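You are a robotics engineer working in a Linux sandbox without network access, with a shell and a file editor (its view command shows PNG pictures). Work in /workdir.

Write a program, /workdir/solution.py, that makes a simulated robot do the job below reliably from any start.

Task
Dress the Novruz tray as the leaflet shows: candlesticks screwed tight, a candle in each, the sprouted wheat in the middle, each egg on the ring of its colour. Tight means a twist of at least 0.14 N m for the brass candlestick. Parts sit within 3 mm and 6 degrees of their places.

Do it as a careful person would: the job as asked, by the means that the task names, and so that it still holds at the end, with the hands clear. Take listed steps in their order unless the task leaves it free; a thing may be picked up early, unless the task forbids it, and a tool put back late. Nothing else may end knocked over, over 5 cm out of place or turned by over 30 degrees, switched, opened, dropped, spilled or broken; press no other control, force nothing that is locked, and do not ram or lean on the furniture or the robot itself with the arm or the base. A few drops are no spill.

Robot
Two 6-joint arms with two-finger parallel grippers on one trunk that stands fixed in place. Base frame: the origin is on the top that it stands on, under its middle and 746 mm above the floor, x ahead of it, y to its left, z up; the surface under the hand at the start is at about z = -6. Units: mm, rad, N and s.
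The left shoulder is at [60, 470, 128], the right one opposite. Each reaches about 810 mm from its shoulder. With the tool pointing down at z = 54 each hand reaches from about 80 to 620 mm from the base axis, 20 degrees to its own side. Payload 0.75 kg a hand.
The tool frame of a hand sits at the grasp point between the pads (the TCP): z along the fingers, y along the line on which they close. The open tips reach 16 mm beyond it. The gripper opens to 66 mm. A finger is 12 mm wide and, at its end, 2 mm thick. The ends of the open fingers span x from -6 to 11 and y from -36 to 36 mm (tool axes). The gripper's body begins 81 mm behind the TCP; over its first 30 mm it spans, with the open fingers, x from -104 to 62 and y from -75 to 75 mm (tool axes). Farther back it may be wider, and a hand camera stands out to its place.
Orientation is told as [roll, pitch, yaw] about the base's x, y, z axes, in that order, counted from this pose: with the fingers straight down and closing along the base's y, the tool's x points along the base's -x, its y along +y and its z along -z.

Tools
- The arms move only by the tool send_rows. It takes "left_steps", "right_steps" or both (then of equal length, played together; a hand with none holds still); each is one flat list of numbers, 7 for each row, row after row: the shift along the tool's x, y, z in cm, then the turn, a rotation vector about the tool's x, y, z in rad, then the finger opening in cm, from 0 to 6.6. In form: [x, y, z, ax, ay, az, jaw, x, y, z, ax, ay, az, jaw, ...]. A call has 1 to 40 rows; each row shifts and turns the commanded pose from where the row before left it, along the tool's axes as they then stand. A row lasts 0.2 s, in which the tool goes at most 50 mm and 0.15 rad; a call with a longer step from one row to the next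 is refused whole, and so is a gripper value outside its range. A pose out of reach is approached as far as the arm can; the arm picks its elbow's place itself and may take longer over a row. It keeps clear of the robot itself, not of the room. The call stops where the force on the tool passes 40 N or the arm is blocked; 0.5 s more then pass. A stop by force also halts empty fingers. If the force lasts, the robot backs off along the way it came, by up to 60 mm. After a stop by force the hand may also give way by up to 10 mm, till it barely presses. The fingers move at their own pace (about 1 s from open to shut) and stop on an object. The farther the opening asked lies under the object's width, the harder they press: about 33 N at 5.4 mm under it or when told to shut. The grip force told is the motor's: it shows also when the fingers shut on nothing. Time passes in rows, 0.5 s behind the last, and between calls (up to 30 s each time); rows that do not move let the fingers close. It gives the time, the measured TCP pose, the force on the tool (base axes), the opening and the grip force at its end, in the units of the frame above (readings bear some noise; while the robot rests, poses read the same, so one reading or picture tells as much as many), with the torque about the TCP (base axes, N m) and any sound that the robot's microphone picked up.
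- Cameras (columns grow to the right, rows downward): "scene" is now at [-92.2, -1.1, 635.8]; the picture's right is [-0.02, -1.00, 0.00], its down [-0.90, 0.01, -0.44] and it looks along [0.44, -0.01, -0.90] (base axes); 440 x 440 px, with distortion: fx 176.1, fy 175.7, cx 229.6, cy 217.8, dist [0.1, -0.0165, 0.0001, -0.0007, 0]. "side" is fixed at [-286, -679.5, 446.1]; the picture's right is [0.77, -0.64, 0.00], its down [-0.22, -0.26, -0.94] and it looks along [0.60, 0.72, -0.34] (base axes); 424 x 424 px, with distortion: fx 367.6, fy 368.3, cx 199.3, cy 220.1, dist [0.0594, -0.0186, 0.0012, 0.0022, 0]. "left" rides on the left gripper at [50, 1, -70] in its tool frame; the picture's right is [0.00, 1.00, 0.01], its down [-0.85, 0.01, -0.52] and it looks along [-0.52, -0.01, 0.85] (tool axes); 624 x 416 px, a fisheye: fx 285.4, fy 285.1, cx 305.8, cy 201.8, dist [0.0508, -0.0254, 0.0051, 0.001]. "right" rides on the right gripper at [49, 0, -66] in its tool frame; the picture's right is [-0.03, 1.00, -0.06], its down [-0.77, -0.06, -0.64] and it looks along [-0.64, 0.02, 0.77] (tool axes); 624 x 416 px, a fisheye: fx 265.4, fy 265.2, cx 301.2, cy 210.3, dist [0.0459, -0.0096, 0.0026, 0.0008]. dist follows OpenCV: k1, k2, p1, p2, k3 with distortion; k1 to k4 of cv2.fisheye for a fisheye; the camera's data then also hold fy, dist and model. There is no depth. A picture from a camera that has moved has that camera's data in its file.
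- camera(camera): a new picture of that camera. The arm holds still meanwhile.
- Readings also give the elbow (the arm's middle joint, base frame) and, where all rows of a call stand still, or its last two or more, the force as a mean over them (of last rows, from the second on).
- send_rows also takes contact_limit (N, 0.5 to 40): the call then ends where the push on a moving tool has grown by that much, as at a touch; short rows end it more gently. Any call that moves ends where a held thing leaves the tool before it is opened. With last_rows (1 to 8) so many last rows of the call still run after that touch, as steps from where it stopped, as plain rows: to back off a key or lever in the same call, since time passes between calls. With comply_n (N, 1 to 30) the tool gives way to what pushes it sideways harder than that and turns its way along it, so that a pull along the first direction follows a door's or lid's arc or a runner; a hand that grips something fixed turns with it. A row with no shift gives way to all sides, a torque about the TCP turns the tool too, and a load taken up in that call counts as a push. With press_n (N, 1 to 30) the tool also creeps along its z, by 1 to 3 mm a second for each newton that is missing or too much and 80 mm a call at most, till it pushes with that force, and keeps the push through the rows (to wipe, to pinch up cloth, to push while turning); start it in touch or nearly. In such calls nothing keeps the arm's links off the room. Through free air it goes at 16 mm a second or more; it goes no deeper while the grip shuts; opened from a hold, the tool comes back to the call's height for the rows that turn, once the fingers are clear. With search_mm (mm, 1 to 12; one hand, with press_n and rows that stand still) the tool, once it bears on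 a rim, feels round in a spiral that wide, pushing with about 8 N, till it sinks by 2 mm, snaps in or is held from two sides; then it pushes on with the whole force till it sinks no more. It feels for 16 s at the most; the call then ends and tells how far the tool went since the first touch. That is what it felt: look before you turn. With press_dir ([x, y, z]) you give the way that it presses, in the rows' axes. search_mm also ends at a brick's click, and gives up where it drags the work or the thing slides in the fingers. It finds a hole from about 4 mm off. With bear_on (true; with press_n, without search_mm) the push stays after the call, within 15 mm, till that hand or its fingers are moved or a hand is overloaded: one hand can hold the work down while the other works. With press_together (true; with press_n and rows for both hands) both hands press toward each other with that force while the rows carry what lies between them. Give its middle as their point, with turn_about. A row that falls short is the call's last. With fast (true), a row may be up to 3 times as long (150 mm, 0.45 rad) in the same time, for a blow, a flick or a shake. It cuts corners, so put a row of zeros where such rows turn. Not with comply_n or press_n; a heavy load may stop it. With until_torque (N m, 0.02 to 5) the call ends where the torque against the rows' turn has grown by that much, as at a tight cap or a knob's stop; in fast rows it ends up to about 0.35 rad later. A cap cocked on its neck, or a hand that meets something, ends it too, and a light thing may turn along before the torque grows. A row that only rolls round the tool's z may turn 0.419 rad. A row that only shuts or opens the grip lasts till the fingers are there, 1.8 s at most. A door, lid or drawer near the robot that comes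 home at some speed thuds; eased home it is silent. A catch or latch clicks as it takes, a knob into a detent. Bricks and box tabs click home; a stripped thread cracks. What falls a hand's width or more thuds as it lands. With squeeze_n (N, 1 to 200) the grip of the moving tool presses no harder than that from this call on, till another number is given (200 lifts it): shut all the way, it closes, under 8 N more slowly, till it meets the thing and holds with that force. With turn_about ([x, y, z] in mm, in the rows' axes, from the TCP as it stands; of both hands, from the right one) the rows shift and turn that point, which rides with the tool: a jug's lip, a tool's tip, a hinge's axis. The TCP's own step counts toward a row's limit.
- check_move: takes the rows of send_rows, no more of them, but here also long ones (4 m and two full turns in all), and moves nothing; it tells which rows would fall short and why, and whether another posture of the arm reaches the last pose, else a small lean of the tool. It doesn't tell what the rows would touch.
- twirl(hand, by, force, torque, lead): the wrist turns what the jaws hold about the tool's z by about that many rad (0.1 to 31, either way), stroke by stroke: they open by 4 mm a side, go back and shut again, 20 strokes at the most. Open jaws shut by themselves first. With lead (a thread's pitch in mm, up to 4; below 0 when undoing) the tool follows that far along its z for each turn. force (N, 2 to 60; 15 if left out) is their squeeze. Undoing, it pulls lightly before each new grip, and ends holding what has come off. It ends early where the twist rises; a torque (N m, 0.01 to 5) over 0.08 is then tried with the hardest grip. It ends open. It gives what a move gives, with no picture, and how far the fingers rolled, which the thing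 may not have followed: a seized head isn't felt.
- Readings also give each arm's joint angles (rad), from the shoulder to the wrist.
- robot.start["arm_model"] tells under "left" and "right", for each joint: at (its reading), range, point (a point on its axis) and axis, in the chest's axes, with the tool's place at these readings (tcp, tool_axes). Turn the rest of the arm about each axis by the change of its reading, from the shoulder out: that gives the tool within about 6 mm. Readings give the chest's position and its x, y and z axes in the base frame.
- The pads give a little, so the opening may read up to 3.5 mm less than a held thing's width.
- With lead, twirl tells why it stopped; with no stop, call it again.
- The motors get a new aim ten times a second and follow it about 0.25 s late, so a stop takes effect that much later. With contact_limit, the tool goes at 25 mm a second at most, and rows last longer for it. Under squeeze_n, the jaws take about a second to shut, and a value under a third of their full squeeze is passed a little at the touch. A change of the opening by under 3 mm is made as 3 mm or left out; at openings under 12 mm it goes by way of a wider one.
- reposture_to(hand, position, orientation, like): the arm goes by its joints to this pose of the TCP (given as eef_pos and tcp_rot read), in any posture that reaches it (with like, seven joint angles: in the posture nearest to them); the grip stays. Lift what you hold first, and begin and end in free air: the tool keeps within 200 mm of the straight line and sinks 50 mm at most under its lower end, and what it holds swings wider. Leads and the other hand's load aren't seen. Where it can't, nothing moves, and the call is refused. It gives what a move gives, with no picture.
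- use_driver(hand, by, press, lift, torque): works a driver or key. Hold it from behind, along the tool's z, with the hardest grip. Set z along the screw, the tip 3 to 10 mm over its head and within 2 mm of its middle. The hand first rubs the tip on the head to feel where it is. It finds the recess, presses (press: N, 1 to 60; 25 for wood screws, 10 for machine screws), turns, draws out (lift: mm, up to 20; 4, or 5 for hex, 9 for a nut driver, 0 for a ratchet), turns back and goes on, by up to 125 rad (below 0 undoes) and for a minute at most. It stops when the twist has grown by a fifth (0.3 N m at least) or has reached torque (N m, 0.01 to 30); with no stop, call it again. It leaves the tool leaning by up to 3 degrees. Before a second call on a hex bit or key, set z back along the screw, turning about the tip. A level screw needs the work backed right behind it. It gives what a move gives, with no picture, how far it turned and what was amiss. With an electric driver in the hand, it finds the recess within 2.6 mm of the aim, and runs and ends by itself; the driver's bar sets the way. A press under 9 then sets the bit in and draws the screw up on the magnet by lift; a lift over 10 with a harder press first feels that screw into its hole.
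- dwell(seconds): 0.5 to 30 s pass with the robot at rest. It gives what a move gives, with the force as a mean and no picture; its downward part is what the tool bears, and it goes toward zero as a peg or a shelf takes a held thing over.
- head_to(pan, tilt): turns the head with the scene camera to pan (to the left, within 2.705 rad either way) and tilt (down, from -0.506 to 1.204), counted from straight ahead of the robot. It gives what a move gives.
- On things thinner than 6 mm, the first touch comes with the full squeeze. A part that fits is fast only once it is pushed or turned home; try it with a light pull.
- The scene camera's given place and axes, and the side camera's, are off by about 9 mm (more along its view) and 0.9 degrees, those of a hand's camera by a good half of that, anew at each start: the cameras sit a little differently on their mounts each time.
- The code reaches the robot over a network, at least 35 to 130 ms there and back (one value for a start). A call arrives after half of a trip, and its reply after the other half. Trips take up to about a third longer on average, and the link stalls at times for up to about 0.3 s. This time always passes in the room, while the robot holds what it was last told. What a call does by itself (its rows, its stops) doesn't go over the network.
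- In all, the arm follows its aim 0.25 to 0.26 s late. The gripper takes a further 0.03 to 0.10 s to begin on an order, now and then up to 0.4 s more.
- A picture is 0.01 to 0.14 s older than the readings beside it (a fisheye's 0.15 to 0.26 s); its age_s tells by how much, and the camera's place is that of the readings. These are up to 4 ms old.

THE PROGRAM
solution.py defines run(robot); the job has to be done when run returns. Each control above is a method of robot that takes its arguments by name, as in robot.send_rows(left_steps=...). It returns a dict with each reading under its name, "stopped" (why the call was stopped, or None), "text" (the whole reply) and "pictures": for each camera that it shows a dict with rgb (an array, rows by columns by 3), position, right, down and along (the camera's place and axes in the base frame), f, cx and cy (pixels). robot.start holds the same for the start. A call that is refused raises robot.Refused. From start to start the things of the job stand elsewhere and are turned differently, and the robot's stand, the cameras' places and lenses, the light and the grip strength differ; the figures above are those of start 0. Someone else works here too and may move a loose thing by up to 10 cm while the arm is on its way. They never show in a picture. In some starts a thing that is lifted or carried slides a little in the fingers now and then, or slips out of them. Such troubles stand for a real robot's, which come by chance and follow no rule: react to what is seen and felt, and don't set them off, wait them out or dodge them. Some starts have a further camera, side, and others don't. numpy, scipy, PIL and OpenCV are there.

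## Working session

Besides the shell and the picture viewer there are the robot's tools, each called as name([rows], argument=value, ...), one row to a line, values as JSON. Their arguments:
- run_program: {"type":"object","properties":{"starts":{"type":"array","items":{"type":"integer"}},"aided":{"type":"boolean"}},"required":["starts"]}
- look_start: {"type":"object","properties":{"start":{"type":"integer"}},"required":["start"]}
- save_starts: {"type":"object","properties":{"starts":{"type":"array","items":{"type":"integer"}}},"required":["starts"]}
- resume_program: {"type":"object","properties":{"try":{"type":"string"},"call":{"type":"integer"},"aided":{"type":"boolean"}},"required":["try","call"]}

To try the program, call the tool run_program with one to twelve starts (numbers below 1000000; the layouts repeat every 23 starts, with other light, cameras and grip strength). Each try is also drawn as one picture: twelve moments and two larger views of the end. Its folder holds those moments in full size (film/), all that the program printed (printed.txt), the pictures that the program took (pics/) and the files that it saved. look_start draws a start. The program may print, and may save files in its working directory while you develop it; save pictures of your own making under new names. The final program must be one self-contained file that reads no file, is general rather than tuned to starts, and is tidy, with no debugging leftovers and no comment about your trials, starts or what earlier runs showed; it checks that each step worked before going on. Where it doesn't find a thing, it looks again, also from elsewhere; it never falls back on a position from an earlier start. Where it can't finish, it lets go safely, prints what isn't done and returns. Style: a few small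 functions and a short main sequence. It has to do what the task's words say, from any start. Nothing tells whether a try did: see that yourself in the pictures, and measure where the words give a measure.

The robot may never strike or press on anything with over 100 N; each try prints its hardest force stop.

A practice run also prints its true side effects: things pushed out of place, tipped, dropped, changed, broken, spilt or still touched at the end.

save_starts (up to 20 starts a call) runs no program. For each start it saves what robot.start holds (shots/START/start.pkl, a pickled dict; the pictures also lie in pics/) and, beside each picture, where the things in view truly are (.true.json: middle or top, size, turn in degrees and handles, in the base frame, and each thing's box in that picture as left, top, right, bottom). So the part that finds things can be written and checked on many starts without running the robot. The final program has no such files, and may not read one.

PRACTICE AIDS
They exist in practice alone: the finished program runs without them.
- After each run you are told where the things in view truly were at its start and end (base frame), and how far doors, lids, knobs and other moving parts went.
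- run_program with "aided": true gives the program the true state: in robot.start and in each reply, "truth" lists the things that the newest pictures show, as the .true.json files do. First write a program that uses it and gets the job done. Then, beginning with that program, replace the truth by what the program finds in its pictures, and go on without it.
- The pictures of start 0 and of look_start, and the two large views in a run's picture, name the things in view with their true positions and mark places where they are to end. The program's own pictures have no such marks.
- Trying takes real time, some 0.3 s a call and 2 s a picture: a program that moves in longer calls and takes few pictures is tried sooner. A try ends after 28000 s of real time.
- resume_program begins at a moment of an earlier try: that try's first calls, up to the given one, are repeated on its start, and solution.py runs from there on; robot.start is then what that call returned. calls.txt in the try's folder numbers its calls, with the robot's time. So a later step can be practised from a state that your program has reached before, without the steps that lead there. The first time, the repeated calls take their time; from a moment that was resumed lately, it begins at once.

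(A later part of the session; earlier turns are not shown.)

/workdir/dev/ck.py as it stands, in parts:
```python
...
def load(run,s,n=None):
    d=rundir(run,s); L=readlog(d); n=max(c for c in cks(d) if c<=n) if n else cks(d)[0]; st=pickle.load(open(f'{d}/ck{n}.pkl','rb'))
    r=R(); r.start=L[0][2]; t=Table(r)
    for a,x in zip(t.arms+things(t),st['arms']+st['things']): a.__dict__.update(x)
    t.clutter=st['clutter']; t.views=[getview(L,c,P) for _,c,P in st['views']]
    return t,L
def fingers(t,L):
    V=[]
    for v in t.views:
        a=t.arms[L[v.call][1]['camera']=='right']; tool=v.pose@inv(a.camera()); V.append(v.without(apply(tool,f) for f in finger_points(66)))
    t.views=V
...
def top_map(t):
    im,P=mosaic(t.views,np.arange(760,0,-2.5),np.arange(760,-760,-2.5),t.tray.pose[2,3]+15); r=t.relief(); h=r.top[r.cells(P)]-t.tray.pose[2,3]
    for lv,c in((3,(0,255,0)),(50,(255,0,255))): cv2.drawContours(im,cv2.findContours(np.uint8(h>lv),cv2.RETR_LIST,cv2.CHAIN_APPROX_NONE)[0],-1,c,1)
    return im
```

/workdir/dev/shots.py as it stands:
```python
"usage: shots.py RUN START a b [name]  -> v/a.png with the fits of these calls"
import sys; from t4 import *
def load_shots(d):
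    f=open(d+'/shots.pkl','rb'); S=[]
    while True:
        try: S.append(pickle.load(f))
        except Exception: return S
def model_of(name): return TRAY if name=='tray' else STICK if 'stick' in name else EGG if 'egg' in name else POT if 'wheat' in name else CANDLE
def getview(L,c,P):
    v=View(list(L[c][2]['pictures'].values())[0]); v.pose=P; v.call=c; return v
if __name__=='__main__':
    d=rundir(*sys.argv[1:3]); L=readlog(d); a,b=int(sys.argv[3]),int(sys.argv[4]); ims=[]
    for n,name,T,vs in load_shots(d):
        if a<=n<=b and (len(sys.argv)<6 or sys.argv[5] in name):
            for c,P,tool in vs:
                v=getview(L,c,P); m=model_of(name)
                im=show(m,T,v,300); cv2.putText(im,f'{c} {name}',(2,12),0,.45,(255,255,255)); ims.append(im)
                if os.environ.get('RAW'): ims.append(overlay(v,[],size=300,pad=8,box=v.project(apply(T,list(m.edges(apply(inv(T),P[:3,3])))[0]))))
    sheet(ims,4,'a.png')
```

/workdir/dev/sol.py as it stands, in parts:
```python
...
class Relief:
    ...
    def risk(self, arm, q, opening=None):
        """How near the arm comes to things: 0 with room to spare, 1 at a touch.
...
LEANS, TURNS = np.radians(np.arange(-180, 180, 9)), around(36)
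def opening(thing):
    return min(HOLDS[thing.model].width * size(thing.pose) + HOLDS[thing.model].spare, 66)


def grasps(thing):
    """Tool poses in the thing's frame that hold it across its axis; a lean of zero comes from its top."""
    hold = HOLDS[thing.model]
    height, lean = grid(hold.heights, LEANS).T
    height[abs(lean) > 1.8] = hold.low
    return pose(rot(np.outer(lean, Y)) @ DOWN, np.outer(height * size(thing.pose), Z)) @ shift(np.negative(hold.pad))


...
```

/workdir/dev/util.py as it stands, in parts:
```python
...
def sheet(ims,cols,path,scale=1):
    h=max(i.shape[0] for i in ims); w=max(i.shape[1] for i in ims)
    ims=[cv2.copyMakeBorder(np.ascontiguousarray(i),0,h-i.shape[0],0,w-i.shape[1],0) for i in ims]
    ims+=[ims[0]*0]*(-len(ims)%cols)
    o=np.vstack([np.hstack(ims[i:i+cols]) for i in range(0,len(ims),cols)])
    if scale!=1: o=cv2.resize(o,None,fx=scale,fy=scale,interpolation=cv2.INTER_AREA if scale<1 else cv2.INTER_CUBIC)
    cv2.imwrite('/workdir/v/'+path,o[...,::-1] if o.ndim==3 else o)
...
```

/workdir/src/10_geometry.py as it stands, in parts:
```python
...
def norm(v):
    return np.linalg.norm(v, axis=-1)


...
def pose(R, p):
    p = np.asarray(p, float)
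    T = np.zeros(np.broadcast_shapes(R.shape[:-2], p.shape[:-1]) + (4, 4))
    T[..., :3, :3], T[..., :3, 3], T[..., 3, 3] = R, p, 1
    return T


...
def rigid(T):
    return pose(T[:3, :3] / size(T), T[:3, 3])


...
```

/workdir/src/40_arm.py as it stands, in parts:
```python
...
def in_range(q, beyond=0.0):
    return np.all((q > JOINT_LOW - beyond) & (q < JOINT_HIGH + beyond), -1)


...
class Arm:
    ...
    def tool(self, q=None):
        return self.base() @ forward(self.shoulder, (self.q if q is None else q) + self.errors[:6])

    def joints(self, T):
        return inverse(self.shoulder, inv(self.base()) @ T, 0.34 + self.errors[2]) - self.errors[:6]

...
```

```bash
cd /workdir; cat src/10_geometry.py src/20_shapes.py src/30_views.py
```

```text
import collections
import contextlib
import copy
import functools
import itertools
import operator

import cv2
import numpy as np
from numpy.linalg import inv
from scipy import ndimage
from scipy.optimize import least_squares
from scipy.spatial import cKDTree
from scipy.spatial.transform import Rotation

# ---------------------------------------------------------------- geometry

X, Y, Z = np.eye(3)
DOWN = np.diag([-1.0, 1.0, -1.0])
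FIRST, SECOND = operator.itemgetter(0), operator.itemgetter(1)


class Setback(Exception):
    """A step did not work out; the caller looks again and retries."""


def norm(v):
    return np.linalg.norm(v, axis=-1)


def unit(v):
    return v / (norm(v)[..., None] + 1e-12)


def angle(a, b):
    return np.arctan2(norm(np.cross(a, b)), np.sum(a * b, -1))


def level(heading):
    return np.stack([np.cos(heading), np.sin(heading), 0 * heading], -1)


def around(count):
    return np.arange(count) * 2 * np.pi / count


def rot(vector):
    return Rotation.from_rotvec(vector).as_matrix()


def rotvec(R):
    return Rotation.from_matrix(R).as_rotvec()


def swing(a, b):
    """The smallest rotation that takes direction a to direction b."""
    return rot(unit(np.cross(a, b) + 1e-9 * X) * angle(a, b)[..., None])


def pose(R, p):
    p = np.asarray(p, float)
    T = np.zeros(np.broadcast_shapes(R.shape[:-2], p.shape[:-1]) + (4, 4))
    T[..., :3, :3], T[..., :3, 3], T[..., 3, 3] = R, p, 1
    return T


def shift(v):
    return pose(np.eye(3), v)


def nudge(x):
    """The pose of a rotation vector in degrees and a shift."""
    return pose(rot(np.radians(x[:3])), x[3:6])


def apply(T, points):
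    return points @ np.swapaxes(T[..., :3, :3], -1, -2) + (T[..., None, :3, 3] if T.ndim > 2 else T[:3, 3])


def grid(*axes):
    return np.stack(np.meshgrid(*axes, indexing="ij"), -1).reshape(-1, len(axes)).astype(float)


def blend(at, marks, values):
    return np.stack([np.interp(at, marks, column) for column in np.transpose(values)], -1)


def size(T):
    return norm(T[:3, 0])


def rigid(T):
    return pose(T[:3, :3] / size(T), T[:3, 3])


def tilt(T, other=np.eye(4)):
    return np.degrees(angle(T[:3, 2], other[:3, 2]))


def apart(T, other):
    return norm((T - other)[:3, 3])


# ---------------------------------------------------------------- shapes


def trace(line, step):
    """Evenly spaced points and tangents along a polyline."""
    line = np.array(line, float)
    run = np.r_[0, np.cumsum(norm(np.diff(line, axis=0)))]
    at = np.arange(step / 2, run[-1], step)
    return blend(at, run, line), unit(np.diff(line, axis=0))[np.searchsorted(run, at) - 1]


def revolve(points, count):
    return (points[:, None, :1] * level(around(count)) + points[:, None, 1:] * Z).reshape(-1, 3)


def circles(rims, density=1.3):
    return np.vstack([np.zeros((0, 3))] + [revolve(np.array([rim]), int(12 + density * rim[0])) for rim in rims])


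class Shape:
    """A body of revolution at nominal size: its (radius, height) profile, sharp rims and painted stripes."""

    def __init__(self, profile, rims=(), at=(0, 0, 0), limbs=(-99, 99), stripes=()):
        self.profile, self.at = np.array(profile, float), np.array(at, float)
        self.radius, self.top = self.profile.max(0)
        self.foot = self.profile[:, 1].min()
        points, tangents = trace(profile, 1.2)
        side = (abs(tangents[:, 0]) < 0.9999) & (points[:, 1] > limbs[0]) & (points[:, 1] < limbs[1])
        self.skin, self.normals = revolve(points[side], 64), revolve(tangents[side, ::-1] * [1, -1], 64)
        index = np.arange(len(self.skin)).reshape(-1, 64)
        pairs = np.r_[np.c_[index.ravel(), np.roll(index, 1, 1).ravel()], np.c_[index[:-1].ravel(), index[1:].ravel()]]
        self.pairs = pairs[angle(*self.normals[pairs.T]) < 0.3].T
        self.cloud, self.rims, self.stripes = circles(trace(profile, 3)[0]) + at, circles(rims), circles(stripes, 7)
        self.section = np.zeros((int((self.top - self.foot + 3) * 5), int((self.radius + 2) * 5)), np.uint8)
        cv2.fillPoly(self.section, [np.int32(np.round((self.profile - [0, self.foot - 1]) * 5))], 1)
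        self.section = cv2.erode(self.section, np.ones((5, 5))) > 0

    def hides(self, points, eye, depth):
        """Whether the body lies within depth in front of each point, as seen from eye."""
        ray = points[:, None] + unit(eye - points)[:, None] * np.arange(0.8, depth, 0.9)[:, None]
        row = np.clip((ray[..., 2] - self.foot + 1) * 5 + 0.5, 0, len(self.section) - 1)
        column = np.minimum(np.hypot(ray[..., 0], ray[..., 1]) * 5 + 0.5, self.section.shape[1] - 1)
        return self.section[row.astype(int), column.astype(int)].any(1)

    def edges(self, eye):
        """Points and tangents of the edges that show from eye, and which of them lie on stripes."""
        eye = eye - self.at
        facing = np.sum((eye - self.skin) * self.normals, 1)
        a, b = self.pairs[:, facing[self.pairs].prod(0) < 0]
        limb = self.skin[a] + (self.skin[b] - self.skin[a]) * (facing[a] / (facing[a] - facing[b]))[:, None]
        stripes = self.stripes[angle(self.stripes * [1, 1, 0.6], eye - self.stripes) < 1.25]
        points = np.vstack([stripes, self.rims, limb])
        tangents = np.vstack([np.cross(Z, stripes), np.cross(Z, self.rims), np.cross(eye - limb, self.normals[a])])
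        shown = ~self.hides(points, eye, min(4 * (self.top - self.foot), 50))
        return points[shown] + self.at, unit(tangents[shown]), np.flatnonzero(shown) < len(stripes)


class Panel:
    """A flat rectangle, given by a corner and its two sides."""

    def __init__(self, corner, first, second, shows=True):
        corners = corner + np.array([(0, 0), (1, 0), (1, 1), (0, 1), (0, 0)]) @ [first, second]
        self.points, self.tangents = (part[:len(part) * shows] for part in trace(corners, norm(np.array(first)) / 40))
        self.cloud = corner + grid(*[np.linspace(0, 1, int(norm(np.array(side)) / 3)) for side in (first, second)]) @ [first, second]

    def edges(self, eye):
        return self.points, self.tangents, np.zeros(len(self.points), bool)


class Model:
    """What a thing looks like.

    rests: the ways it rests, as (tilt in degrees, height of its origin). weights: how much lightness, the two
    colour axes and saturation tell of its edges. plain: the height below which it lacks its colour.
    """

    def __init__(self, parts, rests=(), weights=(0.7, 1, 1, 0), plain=-999):
        self.parts, self.rests, self.weights = parts, rests, weights
        self.cloud = np.vstack([part.cloud for part in parts])
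        self.coloured = self.cloud[self.cloud[:, 2] > plain]
        self.heart = self.coloured.mean(0)

    def edges(self, eye):
        return map(np.concatenate, zip(*[part.edges(eye) for part in self.parts]))


def tube(inner, outer, foot, top, at, rims=()):
    profile = [(inner, foot), (outer, foot), (outer, top), (inner, top), (inner, foot)]
    return Shape(profile, [*profile[2:4], *rims], at, (0, 0))


def egg_profile():
    t = np.linspace(np.pi, 0, 41)
    radius = np.sin(t) * (1 - 0.1 * np.cos(t))
    return np.c_[22 * radius / radius.max(), 28 * np.cos(t)]


TRAY_FLOOR, TRAY_RADIUS, STUD_SEAT, STUD_TOP, RING_TOP, EGG_SEAT = 8.2, 135.0, 11.0, 19.5, 20.0, 19.2
THREAD, TIGHT = 4.0, 0.21
RINGS = {"green": (50, 75, 0), "blue": (-50, 75, 0), "red": (-50, -75, 0), "yellow": (50, -75, 0)}
STUDS = [(96, 0, 0), (-96, 0, 0)]
FLANGE = [(16.7, 8.6), (21.8, 8.6), (21.8, RING_TOP), (16.7, RING_TOP), (16.7, 8.6)]
STUD = [(0, STUD_SEAT), (2.8, STUD_SEAT), (2.8, STUD_TOP), (0, STUD_TOP)]
TRAY_OUTLINE = Model([Shape(FLANGE, [(28.9, 8.6)], at, (0, 0)) for at in RINGS.values()]
                     + [Shape(STUD, [(14.8, STUD_SEAT)], at, (0, 0)) for at in STUDS], (), (0.35, 1, 1, 0))
TRAY = Model([tube(16.7, 21.8, 8.6, RING_TOP, at, [(28.9, 8.6), (21.8, 8.6), (16.7, 9)]) for at in RINGS.values()]
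             + [Shape(STUD, [(14.8, STUD_SEAT), STUD[2]], at, (0, 0)) for at in STUDS]
             + [tube(26.3, 29.9, TRAY_FLOOR, 17.7, (0, 0, 0)),
                Shape([(0, 0), (120, 0), (TRAY_RADIUS, 17), (120, TRAY_FLOOR), (0, TRAY_FLOOR)], limbs=(0, 0))])
NESTS = grid([-40, 40], [-40, 40], [0])
HOLDERS = [(-55, 60, 0), (5, 60, 0)]
STAND = Model([Panel((-85, -85, 0), 170 * X, 170 * Y)] + [tube(16.7, 23, 0, 12, at) for at in NESTS], [(0, 8)])
BOARD = Model([Panel((-95, -95, 0), 190 * X, 190 * Y)] + [tube(11.5, 19, 0, 26, at) for at in HOLDERS], [(0, 8)])
LEAFLET = Model([Panel((0, -210, 0), 420 * Y, (-141, 0, -265)), Panel((0, -210, 0), 420 * Y, (52, 0, -265), False)], [(0, 265)])
EGG = Model([Shape(egg_profile(), stripes=[(21.9, -7.3), (21.4, 4.9)])], [(92, 25), (45, 39), (0, 39)], (0.2, 1, 1, 0.3))
BRASS = np.array([(0, -27.5), (15.8, -27.5), (15.8, -23.6), (6.4, -15.3), (9.3, -9.6), (6.7, -4.7), (13.8, 1.7), (20.9, 2.3),
                  (20.9, 4.4), (14.1, 4.4), (14.1, 25.2), (15.05, 27.4), (11.15, 27.4), (10.2, 26.3), (10.2, 6.3), (0, 6.3)])
STICK = Model([Shape(BRASS, BRASS[[1, 2, 7, 8, 11, 12, 13, 14]])],
              [(81, 19), (65, 19), (96, 19), (0, 32), (180, 32)], (0.5, 0.3, 0.3, 1))
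POT = Model([Shape([(0, -50), (25, -50), (25.1, -38.7), (28.2, -29.8), (27.6, -8.2), (22.4, -8.2), (21.9, 10.2), (21.5, 20.7),
                    (27, 52), (0, 52)], [(25, -50), (27.6, -8.2), (21.9, 10.2), (21.5, 20.7)], limbs=(-50, -8.2))],
            [(90, 28), (0, 56)], (0.6, 1, 1, 0.1), -8)
CANDLE = Model([Shape([(0, -62.8), (7.5, -62.8), (9.7, -60), (9.7, 25), (9.6, 38), (8.1, 56.3), (1.7, 65.7), (0, 65.7)],
                      [(9.7, -60)], limbs=(-60, 99))], [(0, 71), (90, 14)], (0.2, 1, 1, 0.3))


# ---------------------------------------------------------------- pictures

# Hue, its tolerance and the least saturation.
HUES = {"red": (359, 16, 0.2), "yellow": (47, 14, 0.4), "green": (125, 48, 0.15), "blue": (230, 28, 0.25),
        "brass": (35, 11, 0.48), "grass": (110, 45, 0.15)}
# How far a fit may turn (degrees) and shift a model.
LOOSE, UPRIGHT, FLAT = (10, 10, 0.001, 5, 5, 5), (0.02, 0.02, 0.001, 5, 5, 3), (0.001, 0.001, 3, 10, 10, 0.02)
SNUG, SLIGHT = (0.5, 0.5, 0.001, 2, 2, 2), (0.05, 0.05, 0.1, 0.7, 0.7, 0.5)


def sample(image, uv):
    if not uv.size:
        return np.zeros(uv.shape[:2] + image.shape[2:])
    uv = np.float32(uv)
    return cv2.remap(image, uv[..., 0], uv[..., 1], cv2.INTER_LINEAR)


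def hsv(rgb):
    return cv2.split(cv2.cvtColor(np.float32(rgb) / 255, cv2.COLOR_RGB2HSV))


class View:
    """A picture with its lens and the pose of its camera."""

    def __init__(self, picture):
        self.lens, self.rgb = picture, cv2.GaussianBlur(np.uint8(picture["rgb"]), (0, 0), 0.6)
        axes = np.array([picture[name] for name in ("right", "down", "along")]).T
        self.pose = pose(Rotation.from_matrix(axes).as_matrix(), picture["position"])
        lab = cv2.GaussianBlur(cv2.cvtColor(np.float32(picture["rgb"]) / 255, cv2.COLOR_RGB2Lab), (0, 0), 0.6)
        _, s, v = hsv(self.rgb)
        self.channels = np.dstack([lab, 100 * s * v / (v + 0.03)])
        row, column = np.indices(v.shape) - (np.reshape(v.shape, (2, 1, 1)) - 1) / 2
        self.clear = np.float32(np.minimum(row.max() - abs(row), column.max() - np.hypot(column, row * self.fisheye)) - 1)

    @property
    def fisheye(self):
        return self.lens["model"] == "fisheye"

    def project(self, points, camera=None):
        x, y, z = np.moveaxis(apply(inv(self.pose if camera is None else camera), points), -1, 0)
        k = self.lens["dist"]
        if self.fisheye:
            r = np.hypot(x, y) + 1e-9
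            t = np.arctan2(r, z)
            gain = t * np.polyval([*k[3::-1], 1], np.minimum(t * t, 2)) / r
            u, v = x * gain, y * gain
        else:
            x, y = x / np.maximum(z, 1), y / np.maximum(z, 1)
            r = np.minimum(x * x + y * y, 4)
            gain = np.polyval([k[4], k[1], k[0], 1], r)
            u = x * gain + 2 * k[2] * x * y + k[3] * (r + 2 * x * x)
            v = y * gain + 2 * k[3] * x * y + k[2] * (r + 2 * y * y)
        return np.stack([self.lens["f"] * u + self.lens["cx"], self.lens["fy"] * v + self.lens["cy"]], -1)

    def tint(self, colour, uv):
        """How much the picture has the named colour at these pixels, from 0 to 1."""
        hue, width, pale = HUES[colour]
        h, s, v = hsv(sample(self.rgb, uv))
        off = np.square(((h - hue + 540) % 360 - 180) / width)
        return np.exp(-np.minimum(off * off, 30)) * np.clip((s - pale) / 0.25, 0, 1) * np.clip((v * s - 0.04) / 0.04, 0, 1)

    def without(self, clouds):
        """The same view, blind where the clouds of points stand in it."""
        view, shown = copy.copy(self), np.uint8(self.clear > 0)
        for cloud in clouds:
            ahead = cloud[angle(cloud - self.pose[:3, 3], self.pose[:3, 2]) < 1.4]
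            if len(ahead):
                cv2.fillConvexPoly(shown, cv2.convexHull(np.int32(self.project(ahead))), 0)
        view.clear = cv2.distanceTransform(shown, cv2.DIST_L2, 3)
        return view

    def match(self, model, T, reach, slip=0):
        """Pair the edge points of a model at T with the picture's edges up to reach pixels away."""
        points, tangents, striped = model.edges(apply(inv(T), self.pose[:3, 3]))
        uv = self.project(apply(T, points))
        along = unit(self.project(apply(T, points + 0.1 * tangents)) - uv)
        uv, across = uv + slip, along[:, ::-1] * [1, -1]
        steps = np.arange(-reach - 2.5, reach + 2.6, 0.5)
        line = uv[:, None] + steps[:, None] * across[:, None]
        colours = sum(sample(self.channels, line + side * along[:, None]) for side in (-1.2, 0, 1.2)) / 3
        white = colours[..., 0] - norm(colours[..., 1:])
        strength = np.where(striped[:, None], white[:, 3:-3] - (white[:, 6:] + white[:, :-6]) / 2,
                            norm((colours[:, 4:-2] - colours[:, 2:-4]) * model.weights))
        before, here, after, steps = strength[:, :-2], strength[:, 1:-1], strength[:, 2:], steps[4:-4]
        peak = (here >= before) & (here > after) & (here > np.maximum(2, 0.3 * here.max(1, keepdims=True)))
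        merit = np.sqrt(peak * abs(here)) * np.exp(-0.75 * (steps / reach) ** 2)
        offsets = steps + 0.25 * (before - after) / np.minimum(before - 2 * here + after, -1e-6)
        offset = np.take_along_axis(offsets, merit.argmax(1)[:, None], 1)
        shown = sample(self.clear, uv[None])[0] > reach + 1.5
        keep = shown & peak.any(1)
        return Match(self, points[keep], (uv + offset * across)[keep], across[keep], shown.sum(), len(shown))


class Match:
    """Model points with the picture edges they belong to."""

    def __init__(self, view, points, targets, across, shown, total):
        self.view, self.points, self.targets, self.across = view, points, targets, across
        self.shown, self.total = shown, total

    def misses(self, T, camera=None):
        return np.sum((self.view.project(apply(T, self.points), camera) - self.targets) * self.across, 1)


def solve(misses, x, spread, noise, rounds, trust=0.1):
    """Robust Gauss-Newton steps on pixel misses, with x expected within spread of zero."""
    for _ in range(rounds):
        miss = misses(x)
        slope = np.array([misses(x + step) - miss for step in np.diag(spread) * 1e-3]).T * 1e3
        step = np.zeros(len(x))
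        for _ in range(3):
            weighted = slope.T * (trust / (noise ** 2 + (miss + slope @ step) ** 2))
            step = -np.linalg.solve(weighted @ slope + np.eye(len(x)), weighted @ miss + x / spread)
        x = x + step * spread
    return x


def fit(model, T, views, reaches, spread, least=1):
    """Move a model from T onto the edges in the views; gives its pose and its support.

    The support is the share found of the edge points that should show, or of least points if that is more.
    Each of several views may be shifted by a pixel or two, since its camera's pose is not exact.
    """
    spread = np.r_[spread, [0.12 if len(views) > 1 else 0.001] * 2 * len(views)]
    x = np.zeros(len(spread))
    for reach in reaches:
        matches = [view.match(model, T @ nudge(x), reach, slip) for view, slip in zip(views, x[6:].reshape(-1, 2))]

        def misses(x):
            moved = T @ nudge(x)
            return np.concatenate([m.misses(moved) + m.across @ slip for m, slip in zip(matches, x[6:].reshape(-1, 2))])

        x = solve(misses, x, spread, reach / 5, 1, 1.0)
    expected = max(sum(match.shown for match in matches), min(0.5 * matches[0].total, 100), least)
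    return T @ nudge(x), np.sum(abs(misses(x)) < 0.8) / expected


def overhead(views, xs, ys, z, measure):
    """Maps of the level plane at height z: what measure(view, pixels) gives, averaged over the views."""
    total, weight = 0, 0.03
    points = grid(xs, ys, [z]).reshape(len(xs), len(ys), 3)
    for view in views:
        uv, steep = view.project(points), unit(view.pose[:3, 3] - points)[..., 2].clip(0)
        share = (sample(view.clear, uv) > 3) * steep ** (4 if len(views) > 1 else 0)
        total, weight = total + share * np.array(measure(view, uv)), weight + share
    return np.float32(total / weight)


def evidence(colour, view, uv):
    """Edges, by their doubled direction, and a colour."""
    shades = sample(view.channels, uv) * np.float32([0.5, 0.7, 0.7, 0.7])
    slope = cv2.Sobel(shades, -1, 0, 1) + 1j * cv2.Sobel(shades, -1, 1, 0)
    edge = np.sum(slope ** 2, -1) / (np.sum(abs(slope) ** 2, -1) + 300)
    return edge.real, edge.imag, view.tint(colour, uv) if colour else 0 * edge.real


def covered(view, uv):
    """How unlike the bare, grey table the picture is at these pixels, from 0 to 1."""
    rgb = sample(view.rgb, uv)
    _, s, v = hsv(rgb)
    shades = np.log(rgb + 8.0)
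    shades -= np.median(shades[(s < 0.3) & (v > 0.25)], 0)
    light = shades.mean(-1)
    return np.clip(norm(shades - light[..., None]) / 0.2 + (-0.3 - light).clip(0) / 0.6 - 0.3, 0, 1)


def broad(image, radius):
    """What is left of a map without the patches that are smaller than radius, in cells."""
    return cv2.morphologyEx(image, cv2.MORPH_OPEN, cv2.getStructuringElement(cv2.MORPH_ELLIPSE, (int(radius) * 2 + 1,) * 2))


def stencil(model, R, cell):
    """What a model turned by R should look like in the evidence maps."""
    points, tangents, striped = model.edges(inv(R) @ (400 * Z))
    points, tangents = points @ R.T, unit(tangents @ R.T)
    near = abs(points[:, 2]) < 25
    half = int(abs(R[:2] @ model.cloud.T).max() / cell) + 6
    edge, body = np.zeros((2 * half + 1,) * 2, complex), np.zeros((2 * half + 1,) * 2, bool)
    np.add.at(edge, tuple(np.int32(points[near, :2].T / cell + half + 0.5)), -(tangents[near] @ [1, 1j, 0]) ** 2)
    body[tuple(np.int32(R[:2] @ model.coloured.T / cell + half + 0.5))] = True
    edge, body = ndimage.gaussian_filter(edge, 0.8) / max(near.sum(), 1), ndimage.binary_closing(body, iterations=2)
    beside = ndimage.binary_dilation(body, iterations=5) & ~ndimage.binary_dilation(body, iterations=2)
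    return np.float32([edge.real, edge.imag, body / body.sum() - 0.7 * beside / beside.sum()])


def spot(model, colour, views, floor, extent, headings, cell):
    """Likely poses of a model that rests within extent of the origin of floor, whose scale it takes; best first."""
    xs, ys = (np.arange(m - e, m + e, cell) for m, e in zip(floor[:2, 3], extent))
    found, maps = [], {}
    for lean, height in model.rests:
        z = floor[2, 3] + size(floor) * height
        if z not in maps:
            maps[z] = overhead(views, xs, ys, z, functools.partial(evidence, colour))
            maps[z][2] -= broad(maps[z][2], 38 / cell)
        for heading in headings[:None if lean % 180 or len(model.parts) > 1 else 1]:
            R = size(floor) * rot(heading * Z) @ rot(np.radians(lean) * Y)
            scores = [cv2.filter2D(m, -1, k, borderType=cv2.BORDER_CONSTANT) for m, k in zip(maps[z], stencil(model, R, cell))]
            score = sum(scores) * (np.clip(scores[2] / 0.15, 0, 1) if colour else 1)
            peaks = (score == cv2.dilate(score, np.ones((9, 9)))) & (score > max(0.3 * score.max(), 0.02))
            found += [(score[i, j], pose(R, [xs[i], ys[j], z])) for i, j in np.argwhere(peaks)]
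    return [T for _, T in sorted(found, key=FIRST, reverse=True)]


def distinct(model, found, places, turns):
    """The best few turns at each of the best few places among poses that are sorted best first."""
    groups = []
    for T in found:
        group = next((group for group in groups if norm(apply(group[0] - T, model.heart)[:2]) < 26), [])
        if not group and len(groups) < places:
            groups.append(group)
        if len(group) < turns and all(norm((T - other)[:3, 1:3].T).sum() > 0.6 for other in group):
            group.append(T)
    return groups


def best_views(views, point, count):
    """The views that show a point best: near, from above and clear of the fingers."""
    def worth(view):
        ray = view.pose[:3, 3] - point
        return min(sample(view.clear, view.project(point)[None, None]).item(), 25) * ray[2] / norm(ray) ** 2

    return sorted(views, key=worth, reverse=True)[:count]


def tinted(model, colour, T, views):
    """How much of a model at T has its colour in the views."""
    points = apply(T, 0.7 * model.coloured[::7])
    shown = [sample(view.clear, view.project(points)[None]) > 2 for view in views]
    tints = [view.tint(colour, view.project(points)[None]) for view in views]
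    return np.sum(np.multiply(shown, tints)) / (np.sum(shown) + 1)


def polish(model, T, views, reaches=(11, 8, 6, 4, 3, 2, 2)):
    """Fit a model closely, also from leaning poses, lest it stays on the wrong rim or stripe."""
    least = 1 + 0.9 * sum(view.match(model, T, reaches[-1]).shown for view in views)
    T, support = fit(model, T, views, reaches, SNUG, least)
    while support < 0.85:
        leaning = [T @ nudge([*lean, 0, 0, 0]) for lean in (0 * Z, *13 * level(around(5)), *26 * level(around(7)))]
        other, better = max((fit(model, guess, views, reaches, LOOSE, least) for guess in leaning), key=SECOND)
        if better < support + 0.06:
            break
        T, support = other, better
    return T, support


def spot_tray(view, middle, extent, scales=np.arange(0.85, 1.16, 0.05)):
    """A rough pose of the tray, scale included, from the pattern of its coloured rings."""
    xs, ys = (np.arange(m - extent, m + extent, 3.0) for m in middle[:2])
    r = norm(grid(*[np.arange(-42, 43, 3)] * 2)).reshape(29, 29)
    ring, beside = (r > 16) & (r < 28), (r < 11) | ((r > 33) & (r < 42))
    kernel = ring / ring.sum() - beside / beside.sum()
    uv = view.project(grid(xs, ys, [middle[2] + 14])).reshape(len(xs), len(ys), 2)
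    maps = [cv2.filter2D(view.tint(colour, uv), -1, kernel) for colour in RINGS]
    best = (-1, None)
    for scale, heading in itertools.product(scales, around(120)):
        R = scale * rot(heading * Z)
        score = sum(np.roll(m, -np.int32(np.round((R @ at)[:2] / 3)), (0, 1)) for m, at in zip(maps, RINGS.values()))
        i, j = np.unravel_index(score.argmax(), score.shape)
        if score[i, j] > best[0]:
            best = (score[i, j], pose(R, [xs[i], ys[j], middle[2]]))
    return best[1]


def fit_tray(views, T, spread=(5, 5, 5, 20, 20, 20)):
    T, _ = fit(TRAY_OUTLINE, T, views, (10, 8, 6, 4), spread)
    return fit(TRAY, T, views, (4, 3, 2, 1.5), spread)
```

```bash
cd /workdir/dev; cat ck.py t35.py rec.py build.sh; ls ../runs/021_start20
```

```text
from shots import *
import sol
sol.dbg=lambda *a:None; sol.shot=sol.truly=sol.offby=lambda *a:''
class R: pass
def things(t): return [t.tray,t.leaflet,t.stand,t.board,*t.things]
def cks(d): return sorted(int(p.split('ck')[-1][:-4]) for p in glob.glob(d+'/ck*.pkl'))
def load(run,s,n=None):
    d=rundir(run,s); L=readlog(d); n=max(c for c in cks(d) if c<=n) if n else cks(d)[0]; st=pickle.load(open(f'{d}/ck{n}.pkl','rb'))
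    r=R(); r.start=L[0][2]; t=Table(r)
    for a,x in zip(t.arms+things(t),st['arms']+st['things']): a.__dict__.update(x)
    t.clutter=st['clutter']; t.views=[getview(L,c,P) for _,c,P in st['views']]
    return t,L
def fingers(t,L):
    V=[]
    for v in t.views:
        a=t.arms[L[v.call][1]['camera']=='right']; tool=v.pose@inv(a.camera()); V.append(v.without(apply(tool,f) for f in finger_points(66)))
    t.views=V
def mosaic(views,xs,ys,z):
    P=grid(xs,ys,[z]).reshape(len(xs),len(ys),3); tot,w=0,1e-3
    for v in views:
        uv=v.project(P); sh=(sample(v.clear,uv)>3)*unit(v.pose[:3,3]-P)[...,2].clip(0)**4
        tot=tot+sh[...,None]*sample(v.rgb,uv); w=w+sh
    return np.uint8(tot/w[...,None]),P
def top_map(t):
    im,P=mosaic(t.views,np.arange(760,0,-2.5),np.arange(760,-760,-2.5),t.tray.pose[2,3]+15); r=t.relief(); h=r.top[r.cells(P)]-t.tray.pose[2,3]
    for lv,c in((3,(0,255,0)),(50,(255,0,255))): cv2.drawContours(im,cv2.findContours(np.uint8(h>lv),cv2.RETR_LIST,cv2.CHAIN_APPROX_NONE)[0],-1,c,1)
    return im
from ck import *
import sys
t,L=load(*map(int,sys.argv[1:])); fingers(t,L); im=top_map(t); sheet([cv2.resize(im,None,fx=2,fy=2)],1,'a.png')


import pickle, time as _time, traceback, os, json, io
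class Recorder:
    def __init__(s,robot):
        s.r=robot; s.start=robot.start; s.Refused=robot.Refused; s.f=open('log.pkl','wb'); s.n=0; s.truth=robot.start.get('truth'); s.t=0; s.tray=None; s.last=''; s.table=None
        s.dump('start',{},robot.start)
    def dump(s,name,kw,rep):
        if isinstance(rep,dict):
            s.tray=next((t for t in rep.get('truth',[]) if 'tray' in t['name']),s.tray)
            rep=dict(rep); rep['pictures']={k:dict(p,rgb=cv2.imencode('.png',p['rgb'])[1].tobytes()) for k,p in rep.get('pictures',{}).items()}
        pickle.dump((name,kw,rep),s.f); s.f.flush()
    def __getattr__(s,name):
        def call(**kw):
            s.n+=1
            try: rep=getattr(s.r,name)(**kw)
            except s.Refused as e: s.dump(name,kw,str(e)); dbg('REFUSED',name,e); raise
            s.last={x:v for x,v in rep.items() if not x.startswith(('left_','right_','chest','head','left j','right j','stopped in')) and x not in('text','time','truth','pictures','arm_model') and v}
            s.truth=rep.get('truth',s.truth); s.t=rep.get('time',s.t); s.dump(name,kw,rep); return rep
        return call
_run=run
def dbg(*a):
    with open('lead.txt' if a[0] in('LEAD','creep') else 'dbg.txt','a') as f, np.printoptions(precision=1,suppress=True,linewidth=200): print(f'[{REC.n} {REC.t:.0f}s]',*[round(float(x),2) if isinstance(x,(float,np.floating)) else x for x in a],file=f)
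def truly(table,thing,T=None):
    table=REC.table=table or REC.table; T=thing.pose if T is None else T
    if REC.tray is None or T is None: return ''
    tr=REC.tray; G=rigid(table.tray.pose)@inv(pose(rot(Z*np.radians(tr['yaw'])),[*tr['centre'][:2],tr['foot_top_z'][0]]))
    c=[t for t in REC.truth if set(thing.name.split())<=set(t['name'].split()) and 'size' in t]
    if not c: return '<?>'
    t=min(c,key=lambda t:norm(t['centre']-T[:3,3])); return '<err %.1f %.1f %.1f tilt %s>'%(*(T[:3,3]-apply(G,np.array(t['centre']))),t['tilt'])
def offby(table,thing,place):
    if REC.tray is None: return ''
    tr=REC.tray; P=apply(pose(size(table.tray.pose)*rot(Z*np.radians(tr['yaw'])),[*tr['centre'][:2],(tr['foot_top_z'][0]+tr['centre'][2]+tr['foot_top_z'][1])/3-10*size(table.tray.pose)]),place)
    c=[t for t in REC.truth if set(thing.name.split())<=set(t['name'].split()) and 'size' in t]
    if not c: return '<?>'
    t=min(c,key=lambda t:norm(t['centre']-thing.pose[:3,3])); return '<true %.1f %.1f %.1f tilt %s>'%(*(t['centre']-P),t['tilt'])
class Enough(BaseException): pass
def shot(thing,T,views):
    with open('shots.pkl','ab') as f: pickle.dump((REC.n,thing.name,T,[(v.call,v.pose,v.arm.tool(v.q)) for v in views]),f)
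_vi=View.__init__
def _vinit(s,p): _vi(s,p); s.call=REC.n
View.__init__=_vinit
def _things(t): return [t.tray,t.leaflet,t.stand,t.board,*t.things]
def checkpoint(t):
    if REC.t>float(open('/workdir/dev/limit.txt').read()) or open('dbg.txt').read().count('SETBACK')>7: raise Enough
    REC.table=t
    st=dict(arms=[{k:v for k,v in a.__dict__.items() if k not in('robot','partner')} for a in t.arms],things=[{k:v for k,v in a.__dict__.items() if k!='model'} for a in _things(t)],clutter=np.float32(t.clutter),views=[(getattr(v,'dir',os.getcwd()),v.call,v.pose) for v in t.views],tray=REC.tray)
    pickle.dump(st,open(f'ck{REC.n}.pkl','wb')); dbg('CK')
def restore(path,robot):
    import sys; sys.path.insert(0,'/workdir/dev'); import util
    st=pickle.load(open(path,'rb')); logs={d:util.readlog(d) for d in {v[0] for v in st['views']}}
    robot.start=util.start(0); t=Table(robot); robot.tray=st['tray']
    for a,d in zip(t.arms+_things(t),st['arms']+st['things']): a.__dict__.update(d)
    t.clutter=st['clutter']
    for d,c,P in st['views']:
        v=View(list(logs[d][c][2]['pictures'].values())[0]); v.pose=P; v.dir=d; v.call=c; t.views.append(v)
    return t
def run(robot):
    global REC
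    REC=Recorder(robot); t=_time.process_time()
    try:
        if robot.start.get('time',1)>0:
            path=open('/workdir/dev/resume.txt').read().strip(); table=restore(path,REC); n=int(path.split('ck')[-1][:-4])
            for _ in range(n): REC.dump('skip',{},'')
            REC.n=n; dbg('resumed'); dress_tray(table)
        else: _run(REC)
    except Enough: dbg('CUT')
    import resource; dbg('cpu',_time.process_time()-t,'MB',resource.getrusage(0).ru_maxrss//1024)
#!/bin/bash
# usage: build.sh [experiment.py]  -> dev build with recorder; build.sh final -> clean
cd /workdir; cat src/*.py > dev/sol.py
if [ "$1" = final ]; then cp dev/sol.py solution.py; else cat dev/sol.py ${1:+dev/$1} dev/rec.py > solution.py; fi
python3 -m py_compile solution.py
calls.txt
ck128.pkl
ck135.pkl
ck142.pkl
ck149.pkl
ck156.pkl
ck163.pkl
ck170.pkl
ck176.pkl
ck68.pkl
ck94.pkl
dbg.txt
film
film.png
lead.txt
log.pkl
pics
printed.txt
shots.pkl
solution.py
```

```bash
cd /workdir/dev; cat > t40.py <<'E'
from ck import *
t,L=load(21,20,135); fingers(t,L); im=top_map(t); sheet([cv2.resize(im,None,fx=2,fy=2)],1,'a.png')
np.set_printoptions(precision=2,suppress=True,linewidth=200)
stick=t.sticks[0]; print(stick.pose[:3,3], t.tray.pose[:3,3], t.leaflet.pose)
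relief, rolls = t.relief(stick), np.arange(-2.7, 2.71, 0.1)
for arm in t.arms:
    for lean in (0,9,18):
      q = np.tile(arm.joints(rigid(stick.pose) @ grasps(stick)[LEANS == 0][0]), (len(rolls), 1)); q[:,5]=rolls
    print(arm.side,q[0],in_range(q).any(), arm.errors[:6]); print(relief.risk(arm,q,opening(stick)))
    print(arm.tool(q[0])[:3,3], norm((stick.pose[:3,3]-arm.shoulder)[:2]))
print([ (x['name'],x['centre']) for x in L[0][2]['truth'] if 'centre' in x])
print(L[0][2]['arm_model']['left'])
E
python3 t40.py
```

```text
[438.64 -25.13  37.18] [341.26 -37.67  -6.29] [[  0.99  -0.13   0.   644.28]
 [  0.13   0.99   0.     2.37]
 [ -0.    -0.     1.   258.75]
 [  0.     0.     0.     1.  ]]
left [-0.93  1.19  0.34  0.03  1.63 -2.7 ] False [ 0.01  0.01  0.01 -0.04 -0.02 -0.03]
[0. 0. 0. 0. 0. 0. 0. 0. 0. 0. 0. 0. 0. 0. 0. 0. 0. 0. 0. 0. 0. 0. 0. 0. 0. 0. 0. 0. 0. 0. 0. 0. 0. 0. 0. 0. 0. 0. 0. 0. 0. 0. 0. 0. 0. 0. 0. 0. 0. 0. 0. 0. 0. 0. 0.]
[413.11   7.5   54.7 ] 623.5142924299089
right [ 0.87  1.17  0.34  0.01  1.61 -2.7 ] False [-0.   -0.    0.01 -0.01  0.01  0.04]
[0.   0.   0.   0.   0.   0.   0.   0.   0.   0.   0.   0.   0.   0.   0.   0.   0.   0.   0.   0.   0.   0.   0.   0.   0.   0.   0.   0.   0.   0.   0.   0.02 0.02 0.   0.   0.02 0.02 0.   0.
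 0.   0.   0.   0.   0.   0.   0.   0.   0.   0.   0.   0.   0.   0.   0.   0.  ]
[436.6  -27.    63.06] 584.2420354087408
[('copper novruz tray', [343.0, -36.0, 5.0]), ('green dyed egg', [199.0, 270.0, 16.0]), ('blue dyed egg', [159.0, 198.0, 16.0]), ('yellow dyed egg', [391.0, 305.0, 25.0]), ('red dyed egg', [463.0, 207.0, 17.0]), ('red novruz candle', [419.0, -231.0, 67.0]), ('red novruz candle', [432.0, -291.0, 67.0]), ('pot of sprouted wheat', [317.0, -409.0, 54.0]), ('brass candlestick', [333.0, -314.0, 24.0]), ('brass candlestick', [459.0, -358.0, 24.0]), ('candle board', [371.0, -300.0, 12.0]), ('egg stand', [313.0, 232.0, 5.0]), ('leaflet', [600.0, -1.0, 127.0]), ('yellow t-shirt', [489.0, -563.0, 30.0]), ('tin of metal polish', [709.0, -428.0, 26.0])]
{'at': [1.07722, 0.48782, 0.0, 0.75643, 0.00227, 1.92318, 1.07146], 'range': [[-3.05433, 3.05433], [-1.81514, 1.22173], [0.0, 0.0], [0.03491, 3.10669], [-3.05433, 3.05433], [-1.8326, 2.19911], [-3.05433, 3.05433]], 'point': [[60.0, 470.0, -48.0], [60.0, 470.0, 0.0], [60.0, 470.0, 0.0], [151.5, 299.9, 237.1], [241.3, 133.1, 301.3], [286.2, 49.7, 333.4], [284.7, 51.9, 228.7]], 'axis': [[0.0, 0.0, -1.0], [0.8806, 0.4738, 0.0], [0.0, 0.0, 0.0], [0.8806, 0.4738, 0.0], [-0.4487, 0.8341, -0.3209], [0.881, 0.4732, -0.0021], [0.0139, -0.0216, 0.9997]], 'slides': [False, False, False, False, False, False, False], 'tcp': [283.4, 54.0, 133.7], 'tool_axes': [[-0.9999, 0.0056, 0.0133], [0.0059, 0.9998, 0.0215], [-0.0132, 0.0216, -0.9997]]}
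```

View /workdir/v/a.png

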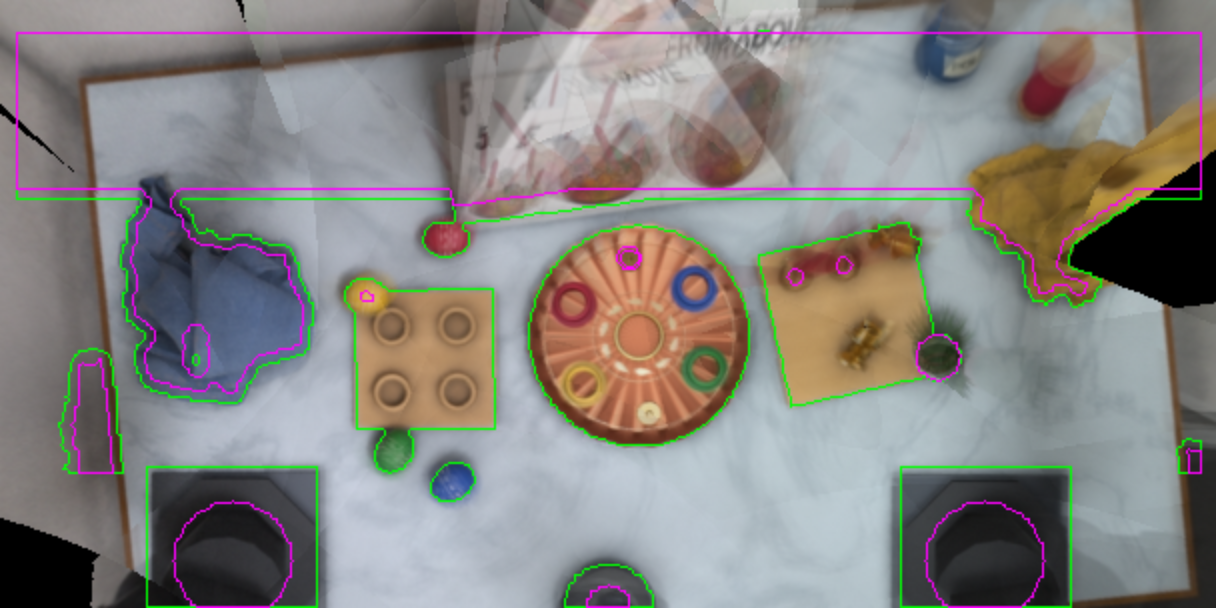

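```bash
cd /workdir/dev; ls ../shots; cat > t41.py <<'E'
import json,glob,numpy as np
for s in sorted(int(p.split('/')[-1]) for p in glob.glob('../shots/*')):
    fs=glob.glob(f'../shots/{s}/**/*scene*.true.json',recursive=True)
    d=json.load(open(fs[0])); d=d if isinstance(d,list) else d.get('things',d)
    tr=[t for t in d if 'tray' in t['name']][0]; c=np.array(tr['centre'][:2]); a=np.radians(tr['yaw']); sc=tr['size'][0]/270
    r=[]
    for sg in(1,-1):
        p=c+sg*96*np.array([np.cos(a),np.sin(a)]); r.append(min(np.linalg.norm(p-[60,y]) for y in(470,-470)))
    print(s,c,tr['yaw'],tr['size'],np.round(r))
E
python3 t41.py
```

```text
0
1
1000
1023
11
12
13
14
15
16
17
18
19
2
20
21
22
23
3
4
46
5
6
7
8
9
0 [317. -15.] -93.0 [283.0, 283.0, 21.0] [439. 469.]
1 [274.  70.] -92.0 [258.0, 258.0, 19.0] [491. 374.]
2 [295. -30.] 109.0 [262.0, 262.0, 19.0] [457. 439.]
3 [241.  30.] 179.0 [287.0, 287.0, 21.0] [446. 521.]
4 [227.  12.] 163.0 [255.0, 255.0, 19.0] [436. 523.]
5 [243.  14.] 2.0 [290.0, 290.0, 21.0] [532. 468.]
6 [299. -15.] 95.0 [291.0, 291.0, 22.0] [453. 436.]
7 [292.  87.] -84.0 [255.0, 255.0, 19.0] [521. 363.]
8 [236. -16.] -83.0 [271.0, 271.0, 20.0] [405. 424.]
9 [316.  18.] 159.0 [284.0, 284.0, 21.0] [450. 570.]
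11 [300.  12.] -103.0 [278.0, 278.0, 21.0] [446. 449.]
12 [237.  15.] 77.0 [288.0, 288.0, 21.0] [412. 421.]
13 [234. -34.] -178.0 [284.0, 284.0, 21.0] [440. 516.]
14 [343. -53.] -91.0 [269.0, 269.0, 20.0] [427. 513.]
15 [266.   1.] -98.0 [257.0, 257.0, 19.0] [422. 434.]
16 [292.  99.] -93.0 [290.0, 290.0, 21.0] [519. 363.]
17 [288.  42.] -92.0 [250.0, 250.0, 19.0] [473. 405.]
18 [253.  77.] -101.0 [286.0, 286.0, 21.0] [485. 366.]
19 [323.  72.] -72.0 [256.0, 256.0, 19.0] [537. 385.]
20 [343. -36.] -172.0 [277.0, 277.0, 20.0] [461. 586.]
21 [293.  57.] -91.0 [280.0, 280.0, 21.0] [489. 394.]
22 [240.  -8.] -109.0 [264.0, 264.0, 20.0] [400. 441.]
23 [317. -15.] -93.0 [283.0, 283.0, 21.0] [439. 469.]
46 [317. -15.] -93.0 [283.0, 283.0, 21.0] [439. 469.]
1000 [300.  12.] -103.0 [278.0, 278.0, 21.0] [446. 449.]
1023 [300.  12.] -103.0 [278.0, 278.0, 21.0] [446. 449.]
```

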